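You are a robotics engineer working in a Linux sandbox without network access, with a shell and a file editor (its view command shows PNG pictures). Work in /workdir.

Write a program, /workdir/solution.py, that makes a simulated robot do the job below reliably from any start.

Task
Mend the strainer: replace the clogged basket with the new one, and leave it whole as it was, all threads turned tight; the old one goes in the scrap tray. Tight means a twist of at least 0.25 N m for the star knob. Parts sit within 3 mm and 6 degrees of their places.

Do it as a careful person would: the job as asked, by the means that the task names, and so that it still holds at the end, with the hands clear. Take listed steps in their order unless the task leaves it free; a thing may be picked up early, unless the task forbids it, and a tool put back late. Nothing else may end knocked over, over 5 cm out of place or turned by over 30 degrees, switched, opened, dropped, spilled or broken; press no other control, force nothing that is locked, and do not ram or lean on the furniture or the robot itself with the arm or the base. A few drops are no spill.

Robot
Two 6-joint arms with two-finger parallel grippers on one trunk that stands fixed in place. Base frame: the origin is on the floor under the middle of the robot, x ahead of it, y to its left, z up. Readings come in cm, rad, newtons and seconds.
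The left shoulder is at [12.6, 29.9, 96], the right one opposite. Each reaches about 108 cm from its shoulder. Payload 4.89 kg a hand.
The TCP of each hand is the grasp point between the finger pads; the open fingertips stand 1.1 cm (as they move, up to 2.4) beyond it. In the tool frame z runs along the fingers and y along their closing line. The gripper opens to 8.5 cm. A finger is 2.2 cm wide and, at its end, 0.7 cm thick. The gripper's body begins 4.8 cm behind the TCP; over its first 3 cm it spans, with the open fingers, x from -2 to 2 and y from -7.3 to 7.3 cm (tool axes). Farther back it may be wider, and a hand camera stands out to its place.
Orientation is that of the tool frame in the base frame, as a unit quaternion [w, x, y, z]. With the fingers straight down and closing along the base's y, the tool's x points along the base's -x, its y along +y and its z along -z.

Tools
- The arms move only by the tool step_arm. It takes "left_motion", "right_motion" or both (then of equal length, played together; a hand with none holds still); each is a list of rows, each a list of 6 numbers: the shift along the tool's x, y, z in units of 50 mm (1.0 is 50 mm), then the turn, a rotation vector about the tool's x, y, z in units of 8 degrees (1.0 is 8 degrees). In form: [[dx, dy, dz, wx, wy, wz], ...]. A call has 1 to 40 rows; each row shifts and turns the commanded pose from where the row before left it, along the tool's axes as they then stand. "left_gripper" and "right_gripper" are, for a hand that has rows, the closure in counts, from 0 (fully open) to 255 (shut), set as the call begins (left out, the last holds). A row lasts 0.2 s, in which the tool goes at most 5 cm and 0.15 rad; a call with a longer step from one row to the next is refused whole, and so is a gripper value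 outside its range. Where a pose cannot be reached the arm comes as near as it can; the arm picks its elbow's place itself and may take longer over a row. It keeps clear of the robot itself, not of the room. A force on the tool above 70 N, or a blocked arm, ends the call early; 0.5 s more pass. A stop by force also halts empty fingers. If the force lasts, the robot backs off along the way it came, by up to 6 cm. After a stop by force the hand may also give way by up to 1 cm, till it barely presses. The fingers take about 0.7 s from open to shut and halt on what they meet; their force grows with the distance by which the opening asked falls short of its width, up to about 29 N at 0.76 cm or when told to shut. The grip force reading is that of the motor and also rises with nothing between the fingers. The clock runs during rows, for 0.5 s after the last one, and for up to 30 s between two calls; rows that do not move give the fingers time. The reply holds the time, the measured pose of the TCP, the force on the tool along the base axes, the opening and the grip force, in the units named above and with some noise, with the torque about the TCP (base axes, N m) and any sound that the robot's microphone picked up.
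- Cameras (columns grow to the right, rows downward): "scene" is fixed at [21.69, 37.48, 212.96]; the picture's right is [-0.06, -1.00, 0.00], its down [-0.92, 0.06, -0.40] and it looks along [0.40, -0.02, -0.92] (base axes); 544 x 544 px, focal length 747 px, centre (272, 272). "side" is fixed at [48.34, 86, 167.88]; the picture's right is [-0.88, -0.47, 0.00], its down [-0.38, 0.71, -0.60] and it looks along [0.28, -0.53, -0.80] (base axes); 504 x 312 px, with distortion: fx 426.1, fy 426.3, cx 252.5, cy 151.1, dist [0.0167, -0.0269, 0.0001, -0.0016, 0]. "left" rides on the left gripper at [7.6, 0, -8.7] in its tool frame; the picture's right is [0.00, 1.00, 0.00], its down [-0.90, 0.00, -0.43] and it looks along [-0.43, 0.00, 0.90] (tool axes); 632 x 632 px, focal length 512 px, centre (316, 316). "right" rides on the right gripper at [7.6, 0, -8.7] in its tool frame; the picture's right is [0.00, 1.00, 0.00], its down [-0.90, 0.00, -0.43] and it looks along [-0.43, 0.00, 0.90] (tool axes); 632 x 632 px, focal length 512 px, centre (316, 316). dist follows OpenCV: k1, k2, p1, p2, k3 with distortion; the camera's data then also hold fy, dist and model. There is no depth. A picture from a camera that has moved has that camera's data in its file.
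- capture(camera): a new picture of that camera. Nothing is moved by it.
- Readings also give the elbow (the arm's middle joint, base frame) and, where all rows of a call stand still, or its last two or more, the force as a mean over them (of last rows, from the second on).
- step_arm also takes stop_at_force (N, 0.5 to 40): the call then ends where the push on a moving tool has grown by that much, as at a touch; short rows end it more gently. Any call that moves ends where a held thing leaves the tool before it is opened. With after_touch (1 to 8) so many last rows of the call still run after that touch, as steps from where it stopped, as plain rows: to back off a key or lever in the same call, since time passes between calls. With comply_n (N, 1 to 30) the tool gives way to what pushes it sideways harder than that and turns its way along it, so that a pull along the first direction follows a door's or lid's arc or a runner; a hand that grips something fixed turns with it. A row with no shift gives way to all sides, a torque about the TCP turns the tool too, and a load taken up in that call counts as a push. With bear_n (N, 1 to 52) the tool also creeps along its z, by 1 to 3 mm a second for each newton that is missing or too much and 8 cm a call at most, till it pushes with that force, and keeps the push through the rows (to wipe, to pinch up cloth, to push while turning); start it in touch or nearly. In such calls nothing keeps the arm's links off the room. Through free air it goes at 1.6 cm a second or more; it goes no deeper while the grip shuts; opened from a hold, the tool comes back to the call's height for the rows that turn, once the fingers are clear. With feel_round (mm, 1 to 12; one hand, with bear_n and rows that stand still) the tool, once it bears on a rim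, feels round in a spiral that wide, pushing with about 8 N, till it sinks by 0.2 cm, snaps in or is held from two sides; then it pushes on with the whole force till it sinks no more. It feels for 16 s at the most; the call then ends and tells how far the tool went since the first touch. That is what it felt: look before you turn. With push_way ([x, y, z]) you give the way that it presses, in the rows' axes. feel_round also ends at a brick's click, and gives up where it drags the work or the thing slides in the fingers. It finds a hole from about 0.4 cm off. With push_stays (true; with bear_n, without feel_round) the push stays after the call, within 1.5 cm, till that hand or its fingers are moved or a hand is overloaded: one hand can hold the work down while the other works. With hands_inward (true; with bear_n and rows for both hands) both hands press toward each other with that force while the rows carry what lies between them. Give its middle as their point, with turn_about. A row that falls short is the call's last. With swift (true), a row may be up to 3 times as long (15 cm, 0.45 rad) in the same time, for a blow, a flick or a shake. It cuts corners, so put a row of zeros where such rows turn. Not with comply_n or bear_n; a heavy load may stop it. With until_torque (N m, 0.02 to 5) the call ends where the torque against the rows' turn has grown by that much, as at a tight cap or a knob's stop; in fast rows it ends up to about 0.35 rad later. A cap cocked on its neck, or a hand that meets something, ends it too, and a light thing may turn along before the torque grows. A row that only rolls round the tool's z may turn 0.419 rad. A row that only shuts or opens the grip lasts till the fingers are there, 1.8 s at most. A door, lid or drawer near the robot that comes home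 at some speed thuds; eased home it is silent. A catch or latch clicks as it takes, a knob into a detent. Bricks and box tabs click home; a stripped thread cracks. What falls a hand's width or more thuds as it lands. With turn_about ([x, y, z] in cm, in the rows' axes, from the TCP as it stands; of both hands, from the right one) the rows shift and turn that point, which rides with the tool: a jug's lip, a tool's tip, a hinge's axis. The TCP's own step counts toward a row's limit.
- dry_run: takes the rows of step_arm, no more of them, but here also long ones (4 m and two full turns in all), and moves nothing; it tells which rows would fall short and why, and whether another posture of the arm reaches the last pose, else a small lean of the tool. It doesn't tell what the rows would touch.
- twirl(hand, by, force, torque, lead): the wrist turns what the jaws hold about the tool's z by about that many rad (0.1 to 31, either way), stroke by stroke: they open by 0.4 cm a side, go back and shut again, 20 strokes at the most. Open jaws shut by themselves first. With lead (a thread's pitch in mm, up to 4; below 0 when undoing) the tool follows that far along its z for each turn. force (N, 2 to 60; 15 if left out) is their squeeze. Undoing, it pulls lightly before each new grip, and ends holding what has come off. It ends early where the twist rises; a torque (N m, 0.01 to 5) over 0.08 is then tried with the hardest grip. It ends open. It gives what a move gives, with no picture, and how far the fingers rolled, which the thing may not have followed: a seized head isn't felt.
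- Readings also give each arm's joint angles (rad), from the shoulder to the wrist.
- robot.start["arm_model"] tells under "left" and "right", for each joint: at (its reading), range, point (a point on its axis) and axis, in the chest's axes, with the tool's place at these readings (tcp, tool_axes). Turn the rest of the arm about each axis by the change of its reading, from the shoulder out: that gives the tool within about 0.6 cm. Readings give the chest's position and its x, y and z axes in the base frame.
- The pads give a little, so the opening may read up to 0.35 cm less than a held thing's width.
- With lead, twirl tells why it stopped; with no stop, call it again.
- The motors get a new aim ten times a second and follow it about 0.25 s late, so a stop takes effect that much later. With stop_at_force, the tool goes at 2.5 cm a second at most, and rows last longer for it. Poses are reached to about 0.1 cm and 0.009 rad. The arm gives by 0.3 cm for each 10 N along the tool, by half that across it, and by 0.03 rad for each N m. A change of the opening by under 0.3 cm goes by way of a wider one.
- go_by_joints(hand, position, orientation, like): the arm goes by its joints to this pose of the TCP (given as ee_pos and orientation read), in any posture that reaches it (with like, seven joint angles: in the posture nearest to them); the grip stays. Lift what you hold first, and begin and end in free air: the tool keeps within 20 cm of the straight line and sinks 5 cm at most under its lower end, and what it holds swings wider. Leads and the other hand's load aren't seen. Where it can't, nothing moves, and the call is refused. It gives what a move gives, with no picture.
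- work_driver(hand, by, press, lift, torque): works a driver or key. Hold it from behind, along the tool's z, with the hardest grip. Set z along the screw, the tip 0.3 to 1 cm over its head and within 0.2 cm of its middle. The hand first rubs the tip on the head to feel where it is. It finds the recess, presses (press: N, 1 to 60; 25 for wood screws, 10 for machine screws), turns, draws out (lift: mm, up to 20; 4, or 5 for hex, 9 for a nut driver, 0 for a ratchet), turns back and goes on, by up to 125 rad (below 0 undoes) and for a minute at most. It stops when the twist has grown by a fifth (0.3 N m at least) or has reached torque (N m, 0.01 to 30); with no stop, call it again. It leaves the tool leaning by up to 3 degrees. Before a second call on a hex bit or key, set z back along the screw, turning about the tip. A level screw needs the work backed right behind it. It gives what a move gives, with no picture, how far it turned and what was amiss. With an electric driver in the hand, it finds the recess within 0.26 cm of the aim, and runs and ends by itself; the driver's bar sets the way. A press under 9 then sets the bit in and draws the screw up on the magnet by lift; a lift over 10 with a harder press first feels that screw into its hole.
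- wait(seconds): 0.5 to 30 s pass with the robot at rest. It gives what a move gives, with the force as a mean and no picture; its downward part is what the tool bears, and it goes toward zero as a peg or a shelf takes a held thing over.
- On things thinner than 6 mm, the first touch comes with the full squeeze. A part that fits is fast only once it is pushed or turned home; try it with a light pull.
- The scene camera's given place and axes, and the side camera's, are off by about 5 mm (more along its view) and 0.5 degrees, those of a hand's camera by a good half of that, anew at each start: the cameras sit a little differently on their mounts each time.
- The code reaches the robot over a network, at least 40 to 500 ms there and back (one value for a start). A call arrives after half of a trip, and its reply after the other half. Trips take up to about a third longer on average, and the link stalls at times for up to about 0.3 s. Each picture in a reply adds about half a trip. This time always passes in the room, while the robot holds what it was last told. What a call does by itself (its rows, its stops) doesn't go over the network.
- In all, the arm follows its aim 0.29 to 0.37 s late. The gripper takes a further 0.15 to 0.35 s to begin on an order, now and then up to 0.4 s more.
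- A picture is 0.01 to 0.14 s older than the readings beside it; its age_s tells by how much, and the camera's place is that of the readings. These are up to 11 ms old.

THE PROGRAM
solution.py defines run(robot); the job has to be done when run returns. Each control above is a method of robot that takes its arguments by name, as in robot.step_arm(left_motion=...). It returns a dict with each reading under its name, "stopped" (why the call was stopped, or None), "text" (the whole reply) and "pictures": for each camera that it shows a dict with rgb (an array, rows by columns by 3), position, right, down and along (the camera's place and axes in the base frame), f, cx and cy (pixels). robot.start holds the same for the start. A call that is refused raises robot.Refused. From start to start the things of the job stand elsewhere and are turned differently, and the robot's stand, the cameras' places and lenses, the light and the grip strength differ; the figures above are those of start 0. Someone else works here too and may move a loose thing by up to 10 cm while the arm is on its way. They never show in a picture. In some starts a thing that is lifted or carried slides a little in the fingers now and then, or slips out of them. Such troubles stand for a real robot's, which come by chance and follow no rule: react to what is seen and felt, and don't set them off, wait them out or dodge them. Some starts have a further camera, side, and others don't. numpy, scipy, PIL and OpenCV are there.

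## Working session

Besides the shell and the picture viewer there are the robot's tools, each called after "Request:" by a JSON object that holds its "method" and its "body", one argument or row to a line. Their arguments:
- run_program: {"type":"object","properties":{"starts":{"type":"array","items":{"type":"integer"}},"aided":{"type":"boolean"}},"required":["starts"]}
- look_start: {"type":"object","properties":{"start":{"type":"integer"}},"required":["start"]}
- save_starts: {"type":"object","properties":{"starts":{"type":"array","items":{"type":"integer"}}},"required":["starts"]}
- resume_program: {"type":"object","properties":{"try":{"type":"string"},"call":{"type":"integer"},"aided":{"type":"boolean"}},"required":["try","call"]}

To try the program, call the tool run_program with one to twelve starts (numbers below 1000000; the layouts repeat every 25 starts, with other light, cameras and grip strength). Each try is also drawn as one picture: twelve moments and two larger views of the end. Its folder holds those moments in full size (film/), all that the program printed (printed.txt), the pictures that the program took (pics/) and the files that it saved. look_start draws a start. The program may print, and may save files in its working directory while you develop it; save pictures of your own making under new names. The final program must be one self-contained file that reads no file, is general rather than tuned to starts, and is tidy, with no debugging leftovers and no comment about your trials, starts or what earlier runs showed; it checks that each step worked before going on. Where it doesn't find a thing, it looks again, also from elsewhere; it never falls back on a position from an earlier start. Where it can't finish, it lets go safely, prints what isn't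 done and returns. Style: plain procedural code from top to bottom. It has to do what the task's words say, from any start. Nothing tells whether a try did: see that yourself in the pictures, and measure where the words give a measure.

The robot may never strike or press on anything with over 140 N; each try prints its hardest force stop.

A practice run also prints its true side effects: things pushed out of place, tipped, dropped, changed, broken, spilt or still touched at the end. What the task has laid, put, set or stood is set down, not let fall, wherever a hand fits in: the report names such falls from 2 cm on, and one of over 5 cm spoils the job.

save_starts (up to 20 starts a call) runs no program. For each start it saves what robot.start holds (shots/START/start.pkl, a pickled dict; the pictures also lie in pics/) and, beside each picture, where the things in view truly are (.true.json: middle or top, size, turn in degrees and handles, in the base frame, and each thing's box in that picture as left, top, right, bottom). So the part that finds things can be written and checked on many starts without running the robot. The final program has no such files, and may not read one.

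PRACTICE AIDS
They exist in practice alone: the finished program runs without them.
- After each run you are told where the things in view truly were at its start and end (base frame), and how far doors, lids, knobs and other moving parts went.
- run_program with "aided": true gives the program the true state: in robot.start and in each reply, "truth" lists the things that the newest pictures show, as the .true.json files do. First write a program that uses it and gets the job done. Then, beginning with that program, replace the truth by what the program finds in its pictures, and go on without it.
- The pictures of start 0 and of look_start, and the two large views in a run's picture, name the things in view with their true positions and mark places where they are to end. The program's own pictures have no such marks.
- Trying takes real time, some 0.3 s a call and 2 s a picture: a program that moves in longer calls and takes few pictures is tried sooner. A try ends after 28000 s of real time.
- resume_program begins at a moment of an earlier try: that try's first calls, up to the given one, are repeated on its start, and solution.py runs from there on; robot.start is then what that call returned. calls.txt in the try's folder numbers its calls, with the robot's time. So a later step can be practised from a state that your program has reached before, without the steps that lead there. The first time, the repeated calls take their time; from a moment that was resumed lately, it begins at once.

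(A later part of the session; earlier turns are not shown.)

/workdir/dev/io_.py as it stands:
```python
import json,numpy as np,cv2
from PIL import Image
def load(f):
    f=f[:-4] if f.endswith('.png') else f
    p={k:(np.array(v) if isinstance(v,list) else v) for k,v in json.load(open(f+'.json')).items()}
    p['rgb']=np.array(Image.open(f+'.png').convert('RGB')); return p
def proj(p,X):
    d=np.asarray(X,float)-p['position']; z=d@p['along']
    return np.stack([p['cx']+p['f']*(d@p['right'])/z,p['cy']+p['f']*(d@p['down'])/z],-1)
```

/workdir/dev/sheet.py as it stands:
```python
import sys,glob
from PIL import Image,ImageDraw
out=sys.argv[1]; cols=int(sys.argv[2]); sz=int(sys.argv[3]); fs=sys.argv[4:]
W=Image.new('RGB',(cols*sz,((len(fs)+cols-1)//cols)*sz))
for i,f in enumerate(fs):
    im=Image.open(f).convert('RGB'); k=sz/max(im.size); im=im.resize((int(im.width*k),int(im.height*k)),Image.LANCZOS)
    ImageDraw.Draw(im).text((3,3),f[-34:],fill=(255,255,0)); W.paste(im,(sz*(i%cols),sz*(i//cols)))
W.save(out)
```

```bash
cd /workdir; cat > /tmp/rect2.py <<'E'
import sys; sys.path.insert(0,'dev')
from io_ import *
import pickle
def rect(p,c,yaw,z,w=8,k=55,g=0.6):
    a=np.arange(-w*k,w*k)/k; t=np.radians(yaw); u=np.array([np.cos(t),np.sin(t),0]); v=np.array([-u[1],u[0],0])
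    X=np.array([*c,z])+a[None,:,None]*u-a[:,None,None]*v
    uv=(proj(p,X)-0.5).astype(np.float32)
    im=cv2.remap(p['rgb'],uv[...,0],uv[...,1],cv2.INTER_CUBIC)
    im=(255*(im/255.)**g).astype(np.uint8)
    for i in range(-w,w):
        im[::6,(i+w)*k]=(0,255,255); cv2.putText(im,str(i),((i+w)*k+2,12),0,0.4,(255,255,0))
        im[(i+w)*k,::6]=(0,255,255); cv2.putText(im,str(-i),(0,(i+w)*k-2),0,0.4,(255,255,0))
    return im
A=rect(load('runs/006_start0/pics/126_left'),[75.2,34.2],-122,74.8)
d=pickle.load(open('runs/009_start8/37_knob_near.pkl','rb'))
B=rect(d['pic'],[81.6,10.9],0,76.8,w=4,k=110,g=0.5)
Image.fromarray(np.hstack([A,B])).save('/tmp/s.png')
E
python3 /tmp/rect2.py; python3 dev/sheet.py /tmp/s2.png 7 280 $(ls runs/009_start15/pics/*.png | tail -n +5)
```

```text
(no output)
```

View /tmp/s.png

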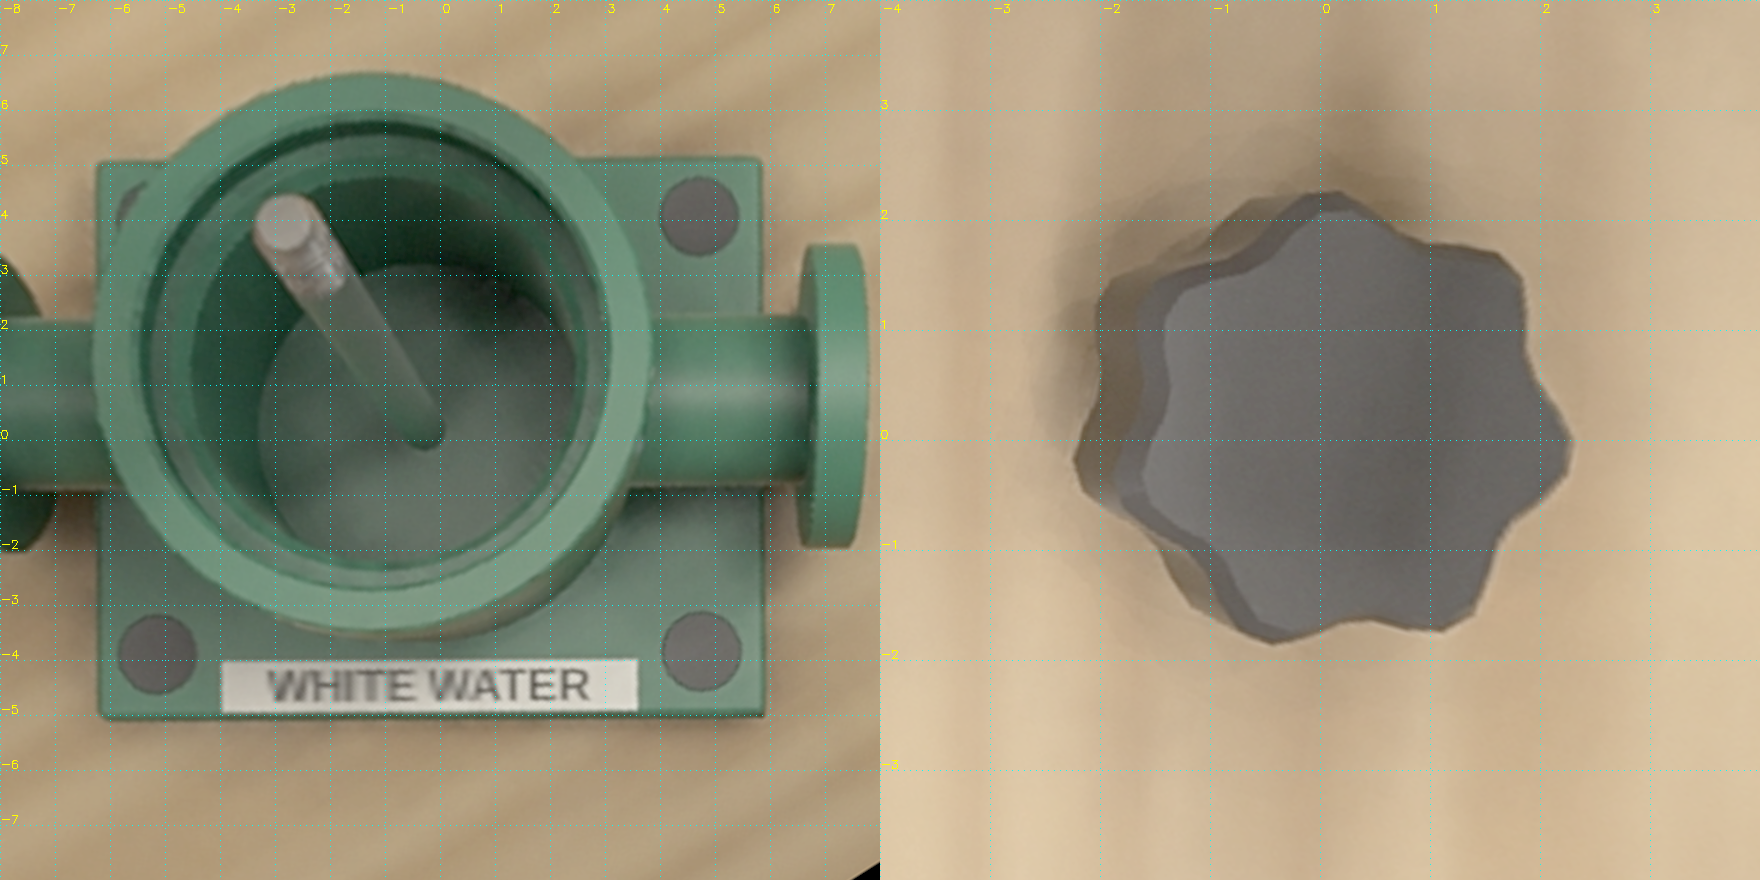

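View /tmp/s2.png

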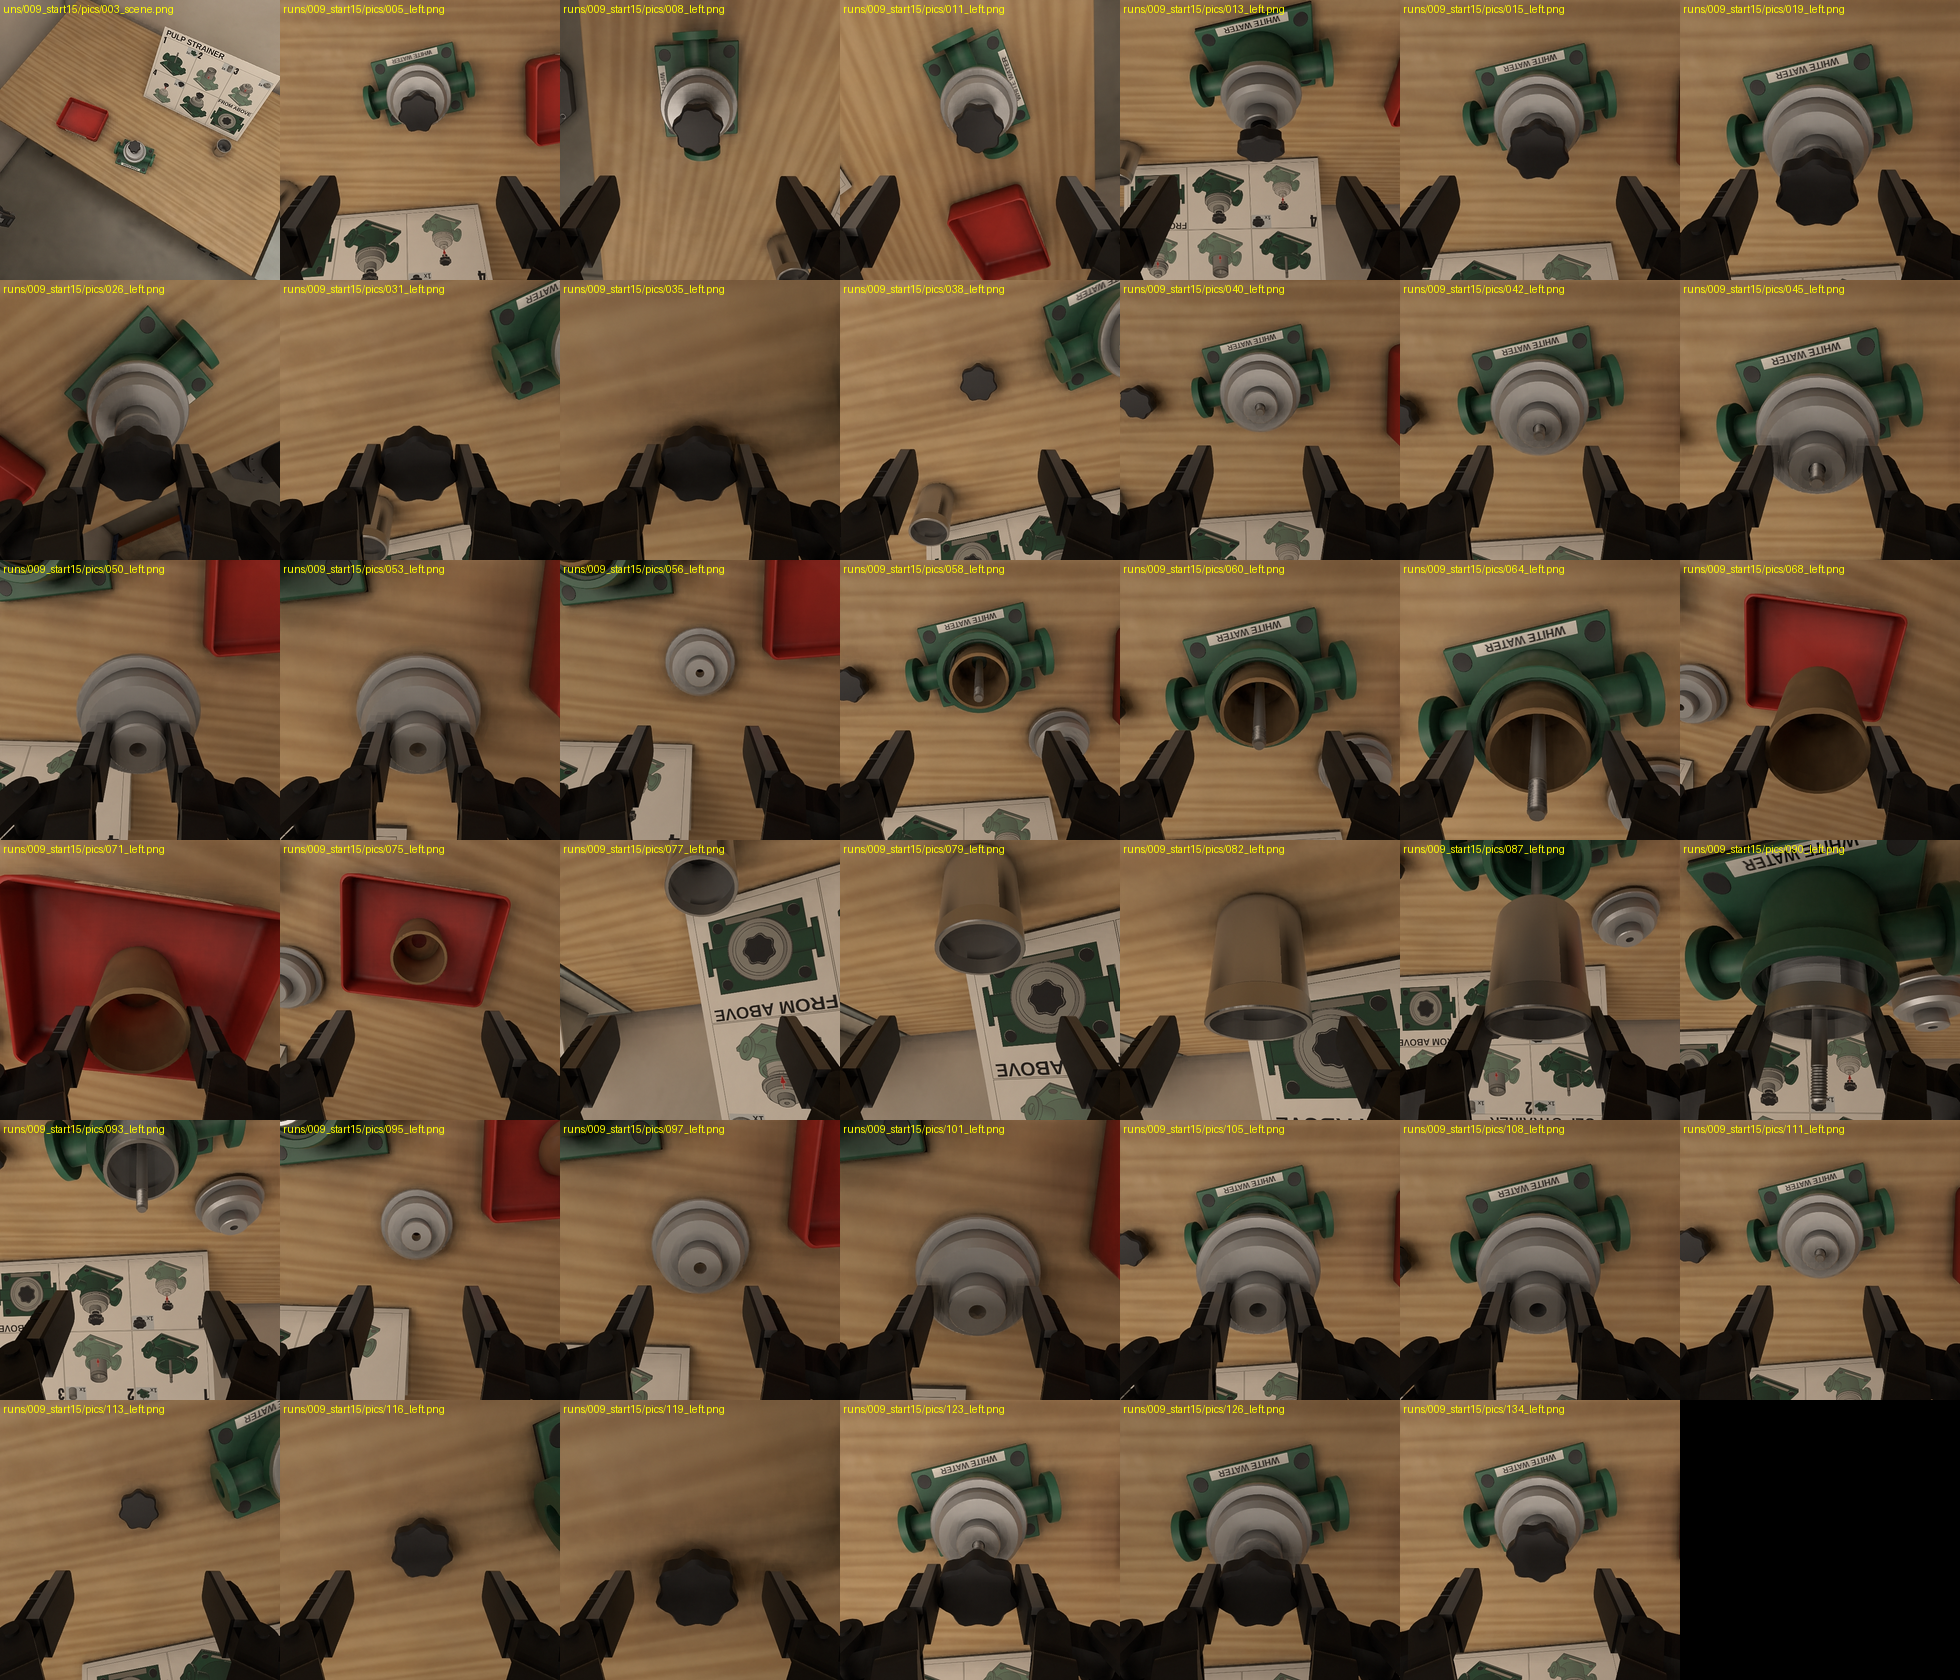

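```bash
cd /workdir; ls; ls dev runs; cat dev/coarse.py; cat dev/aided.py; cat dev/io_.py dev/sheet.py; nproc; free -g
```

```text
dev
pics
runs
shots
solution.py
start0
dev:
aided.py
base.py
coarse.py
io_.py
sheet.py

runs:
003_start0
004_start0
005_start0
006_start0
007_start0
009_start1
009_start15
009_start8
009_start9
import numpy as np, cv2
CELL=0.25; X0,Y0=35.0,-95.0
GRID=np.stack(np.meshgrid(X0+CELL*np.arange(440),Y0+CELL*np.arange(800),indexing='ij'),-1)
def project(pic,pts):
    d=pts-pic['position']; depth=np.maximum(d@pic['along'],0.5)
    return np.stack([pic['cx']-0.5+pic['f']*(d@pic['right'])/depth,pic['cy']-0.5+pic.get('fy',pic['f'])*(d@pic['down'])/depth],-1)
def sample(img,uv,outside=0):
    flat=uv.reshape(-1,2).astype(np.float32); n=len(flat)
    flat=np.concatenate([flat,np.zeros((-n%1000,2),np.float32)]).reshape(-1,1000,2)
    out=cv2.remap(img,flat,None,cv2.INTER_LINEAR,borderMode=cv2.BORDER_CONSTANT,borderValue=(outside,)*4)
    return out.reshape((-1,)+img.shape[2:])[:n].reshape(uv.shape[:-1]+img.shape[2:])
def colours(pic):
    im=cv2.GaussianBlur(pic['rgb'].astype(np.float32),(0,0),0.8)+4
    a=np.log(im[...,0]/im[...,1]); b=np.log(im[...,1]/im[...,2]); L=np.log(im.mean(2))
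    w=(b>0.24)&(b<0.55)&(a>0.1)&(a<0.4)&(L>4)
    for _ in range(4):
        a0,b0=np.median(a[w]),np.median(b[w]); w=(abs(a-a0)<0.05)&(abs(b-b0)<0.06)&(L>4)
    a=a-a0;b=b-b0;L=L-np.median(L[w])
    pic['wood']=((abs(a)<0.09)&(b>-0.09)&(b<0.15)&(L>-0.8)).astype(np.float32)
    pic['green']=((a<-0.33)&(b>-0.3)).astype(np.float32)
    pic['red']=(a>0.45).astype(np.float32)
    pic['abl']=np.dstack([a,b,L])
def top(pic,img,z):
    return sample(img,project(pic,np.dstack([GRID,np.full(GRID.shape[:2],z)])))
from scipy.spatial.transform import Rotation as Rot
from scipy import ndimage
S={}
DOWN=np.diag([-1.,1,-1])
def tool(yaw,tilt=0): return Rot.from_euler('ZY',[yaw,-tilt],degrees=True).as_matrix()@DOWN
def pose(h=None):
    h=h or S['h']; q=S['r'][h+'_orientation']; return np.array(S['r'][h+'_ee_pos']),Rot.from_quat([q[1],q[2],q[3],q[0]]).as_matrix()
def show(tag):
    r=S['r'];h=S['h']
    print(tag,'t',r['clock'],'p',r[h+'_ee_pos'],'F',r[h+'_force'],'T',r[h+'_torque'],'op',r[h+'_opening'],'g',r[h+'_gripper_force'],'el',r[h+'_joint angles'][3],'|',(r['stopped'] or '')[:75],[l for l in r['text'].split('\n') if not l.startswith(('left','right','chest','clock','stopped'))] or '')
def rows_to(p0,R0,p1,R1,step=3.0,turn=0.13):
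    rv=Rot.from_matrix(R0.T@R1).as_rotvec()
    n=int(max(1,np.ceil(np.linalg.norm(p1-p0)/step),np.ceil(np.linalg.norm(rv)/turn)))
    rows=[];R=R0
    for i in range(n):
        rows.append(list(R.T@(p1-p0)/n/5)+list(np.degrees(rv/n)/8)); R=R@Rot.from_rotvec(rv/n).as_matrix()
    return rows
class Lost(Exception): pass
def move(p,R,step=3.0,grip=None,h=None,**kw):
    h=h or S['h']; p0,R0=pose(h); rows=rows_to(p0,R0,np.array(p,float),R,step)
    if grip is not None: kw[h+'_gripper']=grip
    while rows:
        S['r']=S['robot'].step_arm(**{h+'_motion':rows[:40]},**kw); rows=rows[40:]
        if S['r']['stopped']: break
    show('move %s'%np.round(p,1))
    if 'left the tool' in (S['r']['stopped'] or ''): raise Lost
    return S['r']['stopped']
def grip(c):
    S['r']=S['robot'].step_arm(**{S['h']+'_motion':[[0]*6],S['h']+'_gripper':c}); show('grip %d'%c)
def cap(tag,c=None):
    c=c or S['h']; r=S['robot'].capture(camera=c)
    for t in r['truth']: S['T'][t['name']]=t
    p=r['pictures'][c]; S['n']+=1
    import pickle
    pickle.dump(dict(pic=p,tag=tag,cam=c,truth=dict(S['T']),pose=pose(),opening=S['r'][S['h']+'_opening']),open('%02d_%s.pkl'%(S['n'],tag),'wb'))
    print('  cap',S['n'],tag,[(t['name'],t.get('centre'),t.get('tilt')) for t in r['truth'] if t['name'] in ('basket','clogged basket','star knob','strainer lid','scrap tray') and t['name'].split()[-1] in tag])
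    return p
def base(h=None): return np.array([6,42 if (h or S['h'])=='left' else -42,96.])
def heading(xy):
    d=np.array(xy[:2])-base()[:2]
    return np.degrees(np.arctan2(d[1],d[0])+np.sign(base()[1])*np.arcsin(13.3/np.hypot(*d)))
def stretch(p,R):
    w=np.array(p)-24.2*R[:,2]; a=np.radians(heading(w)); u=np.array([np.cos(a),np.sin(a),0]); n=np.array([-u[1],u[0],0])
    ax=np.cross(R[:,2],n); ax/=np.linalg.norm(ax); w=w-base()-10*ax
    return np.hypot(w@u,w[2])
def within(p,R):
    p=np.array(p,float); a=np.radians(heading(p))
    while stretch(p,R)>80.5: p[:2]-=0.5*np.array([np.cos(a),np.sin(a)])
    return p
def least_tilt(*pts):
    for t in range(0,45,5):
        if all(stretch(p,tool(heading(p),t))<80.5 for p in pts): return t
    return 45
def at(n): t=S['T'][n]; return np.array(t.get('centre',t.get('top')))
def pick(n,name,up,tilt,opening,high):
    for k in range(3):
        c=at(n); R=tool(heading(c),tilt); z=S['T'][n]['foot_top_z'][0]+up
        move(within([*c[:2],max(z+9,high)],R),R,grip=opening); cap(name+'_hover')
        if np.linalg.norm(at(n)-c)>0.5: print('MOVED',c,at(n)); continue
        move([*c[:2],z+4.5],R); cap(name+'_near')
        if np.linalg.norm(at(n)-c)>0.5: print('MOVED',c,at(n)); move(within([*c[:2],z+9],R),R); continue
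        move([*c[:2],z],R,step=0.5,stop_at_force=8); move([*c[:2],z],R); cap(name+'_around')
        if np.linalg.norm(at(n)-c)>0.5: print('MOVED',c,at(n)); move(within([*c[:2],z+9],R),R); continue
        grip(255); return
def put(n,name,xy,foot,up,tilt,opening,high):
    p,R=pose(); move([*p[:2],high],R,step=2)
    R=tool(heading(xy),tilt); move([*xy,high],R,step=2); cap(name+'_held')
    d=np.array(xy)-at(n)[:2]; p,_=pose(); up=p[2]-S['T'][n]['foot_top_z'][0]; print('  offset',d,'up',up)
    xy=p[:2]+d
    move([*xy,high if foot>75 else foot+up+1.5],R,step=2)
    move([*xy,foot+up-0.6],R,step=0.4,stop_at_force=5); cap(name+'_down')
    if opening is not None:
        grip(opening); p,R=pose(); move(within([*p[:2],93],R),R); cap(name+'_after')
def spot(c,taken,room):
    p=S['scene']; free=top(p,p['wood'],74.0)>0.5
    free=ndimage.binary_closing(free,iterations=2); d=ndimage.distance_transform_edt(free)*CELL
    for t in taken: d=np.minimum(d,np.linalg.norm(GRID-t,axis=-1)-4)
    rad=np.linalg.norm(GRID-base()[:2],axis=-1)
    sc=np.minimum(d,room)*5-np.linalg.norm(GRID-c,axis=-1)-100*((rad>84)|(rad<48))
    i=np.unravel_index(sc.argmax(),sc.shape); print('spot',GRID[i],d[i]); return GRID[i]
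def unwind():
    p,R=pose(); a=S['r'][S['h']+'_joint angles'][6]
    move(p,tool(heading(p)))
def run(robot):
    S.update(robot=robot,r=robot.start,T={t['name']:t for t in robot.start['truth']},n=0)
    c=at('star knob')[:2]; h=S['h']='left' if c[1]>0 else 'right'
    for g in ('left','right'): move([42,base(g)[1],110],tool(0),h=g)
    S['scene']=cap('survey','scene'); colours(S['scene'])
    y=heading(c)
    for dy,tilt,z in((0,0,101),(-80,0,96),(80,0,96),(0,30,94),(0,0,92)):
        R=tool(y+dy,tilt); p=np.array([*c,z]); p[:2]-=np.array([np.cos(np.radians(y)),np.sin(np.radians(y))])*tilt/5
        move(within(p,R),R); cap('calib')
    steps=[]
    R=tool(y); move([*c,87.7],R,step=0.5,stop_at_force=8,grip=50); move([*c,87.7],R); cap('knob_around')
    for i in range(3):
        S['r']=robot.twirl(hand=h,by=-31,lead=-1.25,force=30); show('twirl')
        if S['r']['stopped']: break
    cap('knob_off')
    kp=spot(c,[],9); lp=spot(c,[kp],10)
    def knob_out():
        p,R=pose(); move([*p[:2],91],R,step=1); unwind()
        put('star knob','knob',kp,74,3.2,0,50,91)
    lt=least_tilt([*c,93])
    def lid_out():
        pick('strainer lid','lid',5.9,lt,100,93); put('strainer lid','lid',lp,74,5.9,lt,100,92.5)
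    def old_out():
        t=least_tilt([*c,94],[*at('scrap')[:2],94])
        pick('clogged basket','clogged_basket',7.35+t*0.01,t,40,93)
        put('clogged basket','clogged_basket_tray',at('scrap')[:2],74.4,7.35,t,40,94.2)
    def new_in():
        t=least_tilt([*c,94],[*at('basket')[:2],92])
        pick('basket','basket',7.35+t*0.01,t,0,92); put('basket','basket',c,75.3,7.35,t,40,94.2)
    def lid_in():
        pick('strainer lid','lid',5.9,lt,100,92); put('strainer lid','lid',c,79.7,5.9,lt,100,92.5)
    def knob_in():
        pick('star knob','knob',3.2,0,40,91); put('star knob','knob',c,85.2,3.2,0,None,90.5)
    for f in (knob_out,lid_out,old_out,new_in,lid_in,knob_in):
        print('==',f.__name__)
        try: f()
        except Lost:
            S['r']=robot.wait(seconds=2); show('LOST'); cap('lost_knob_lid_basket'); p,R=pose()
            move(within([*p[:2],100],R),R,grip=0); cap('lost_knob_lid_basket'); move([42,base()[1],110],tool(0)); cap('lost_knob_lid_basket','scene')
            return
    for i in range(3):
        S['r']=robot.twirl(hand=h,by=31,lead=1.25,force=20,torque=0.5); show('twirl')
        if S['r']['stopped']: break
    p,R=pose(); move([*p[:2],92],R); cap('knob_end'); unwind(); move([42,base()[1],110],tool(0))
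import json,numpy as np,cv2
from PIL import Image
def load(f):
    f=f[:-4] if f.endswith('.png') else f
    p={k:(np.array(v) if isinstance(v,list) else v) for k,v in json.load(open(f+'.json')).items()}
    p['rgb']=np.array(Image.open(f+'.png').convert('RGB')); return p
def proj(p,X):
    d=np.asarray(X,float)-p['position']; z=d@p['along']
    return np.stack([p['cx']+p['f']*(d@p['right'])/z,p['cy']+p['f']*(d@p['down'])/z],-1)
import sys,glob
from PIL import Image,ImageDraw
out=sys.argv[1]; cols=int(sys.argv[2]); sz=int(sys.argv[3]); fs=sys.argv[4:]
W=Image.new('RGB',(cols*sz,((len(fs)+cols-1)//cols)*sz))
for i,f in enumerate(fs):
    im=Image.open(f).convert('RGB'); k=sz/max(im.size); im=im.resize((int(im.width*k),int(im.height*k)),Image.LANCZOS)
    ImageDraw.Draw(im).text((3,3),f[-34:],fill=(255,255,0)); W.paste(im,(sz*(i%cols),sz*(i//cols)))
W.save(out)
2
               total        used        free      shared  buff/cache   available
Mem:               3           0           3           0           0           3
Swap:              0           0           0
```

```bash
cd /workdir; ls runs/009_start8 runs/009_start9 runs/009_start1 runs/009_start15 | head -230 | tr '\n' ' '; mkdir -p /tmp/v; cat > dev/ds.py <<'E'
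import pickle,glob,numpy as np,cv2
def ld(f): return pickle.load(open(f,'rb'))
def sheet(ims,cols,sz,out,labels=None):
    rows=(len(ims)+cols-1)//cols
    W=np.zeros((rows*sz,cols*sz,3),np.uint8)
    for i,im in enumerate(ims):
        k=sz/max(im.shape[:2]); im=cv2.resize(im,(int(im.shape[1]*k),int(im.shape[0]*k)),interpolation=cv2.INTER_AREA if k<1 else cv2.INTER_CUBIC)
        if im.ndim==2: im=np.dstack([im]*3)
        im=np.ascontiguousarray(im)
        if labels: cv2.putText(im,labels[i],(3,12),0,0.4,(255,255,0),1,cv2.LINE_AA)
        W[i//cols*sz:i//cols*sz+im.shape[0],i%cols*sz:i%cols*sz+im.shape[1]]=im
    cv2.imwrite(out,W[...,::-1])
E
cd dev; python -c "
from ds import *
fs=sorted(glob.glob('../runs/009_start8/*.pkl'))
sheet([ld(f)['pic']['rgb'] for f in fs[:20]],5,380,'/tmp/v/a.png',[f[19:] for f in fs[:20]])
sheet([ld(f)['pic']['rgb'] for f in fs[20:]],6,320,'/tmp/v/b.png',[f[19:] for f in fs[20:]])
"
```

```text
runs/009_start1: 01_survey.pkl 02_calib.pkl 03_calib.pkl 04_calib.pkl 05_calib.pkl 06_calib.pkl 07_knob_around.pkl 08_knob_off.pkl 09_knob_held.pkl 10_knob_down.pkl 11_knob_after.pkl 12_lid_hover.pkl 13_lid_near.pkl 14_lid_around.pkl 15_lid_held.pkl 16_lost_knob_lid_basket.pkl 17_lost_knob_lid_basket.pkl 18_lost_knob_lid_basket.pkl calls.txt film film.png pics printed.txt solution.py  runs/009_start15: 01_survey.pkl 02_calib.pkl 03_calib.pkl 04_calib.pkl 05_calib.pkl 06_calib.pkl 07_knob_around.pkl 08_knob_off.pkl 09_knob_held.pkl 10_knob_down.pkl 11_knob_after.pkl 12_lid_hover.pkl 13_lid_near.pkl 14_lid_around.pkl 15_lid_held.pkl 16_lid_down.pkl 17_lid_after.pkl 18_clogged_basket_hover.pkl 19_clogged_basket_near.pkl 20_clogged_basket_around.pkl 21_clogged_basket_tray_held.pkl 22_clogged_basket_tray_down.pkl 23_clogged_basket_tray_after.pkl 24_basket_hover.pkl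 25_basket_near.pkl 26_basket_around.pkl 27_basket_held.pkl 28_basket_down.pkl 29_basket_after.pkl 30_lid_hover.pkl 31_lid_near.pkl 32_lid_around.pkl 33_lid_held.pkl 34_lid_down.pkl 35_lid_after.pkl 36_knob_hover.pkl 37_knob_near.pkl 38_knob_around.pkl 39_knob_held.pkl 40_knob_down.pkl 41_knob_end.pkl calls.txt film film.png pics printed.txt solution.py  runs/009_start8: 01_survey.pkl 02_calib.pkl 03_calib.pkl 04_calib.pkl 05_calib.pkl 06_calib.pkl 07_knob_around.pkl 08_knob_off.pkl 09_knob_held.pkl 10_knob_down.pkl 11_knob_after.pkl 12_lid_hover.pkl 13_lid_near.pkl 14_lid_around.pkl 15_lid_held.pkl 16_lid_down.pkl 17_lid_after.pkl 18_clogged_basket_hover.pkl 19_clogged_basket_near.pkl 20_clogged_basket_around.pkl 21_clogged_basket_tray_held.pkl 22_clogged_basket_tray_down.pkl 23_clogged_basket_tray_after.pkl 24_basket_hover.pkl 25_basket_near.pkl 26_basket_around.pkl 27_basket_held.pkl 28_basket_down.pkl 29_basket_after.pkl 30_lid_hover.pkl 31_lid_near.pkl 32_lid_around.pkl 33_lid_held.pkl 34_lid_down.pkl 35_lid_after.pkl 36_knob_hover.pkl 37_knob_near.pkl 38_knob_around.pkl 39_knob_held.pkl 40_knob_down.pkl 41_knob_end.pkl calls.txt film film.png pics printed.txt solution.py  runs/009_start9: 01_survey.pkl 02_calib.pkl 03_calib.pkl 04_calib.pkl 05_calib.pkl 06_calib.pkl 07_knob_around.pkl 08_knob_off.pkl 09_knob_held.pkl 10_knob_down.pkl 11_knob_after.pkl 12_lid_hover.pkl 13_lid_near.pkl 14_lid_around.pkl 15_lid_held.pkl 16_lid_down.pkl 17_lid_after.pkl 18_clogged_basket_hover.pkl 19_clogged_basket_near.pkl 20_clogged_basket_around.pkl 21_clogged_basket_tray_held.pkl 22_clogged_basket_tray_down.pkl 23_clogged_basket_tray_after.pkl 24_basket_hover.pkl 25_basket_near.pkl 26_basket_around.pkl 27_basket_held.pkl 28_basket_down.pkl 29_basket_after.pkl 30_lid_hover.pkl 31_lid_near.pkl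 32_lid_hover.pkl 33_lid_near.pkl 34_lid_around.pkl 35_lid_held.pkl 36_lid_down.pkl 37_lid_after.pkl 38_knob_hover.pkl 39_knob_near.pkl 40_knob_around.pkl 41_knob_held.pkl 42_knob_down.pkl 43_knob_end.pkl calls.txt film film.png pics printed.txt solution.py 
```

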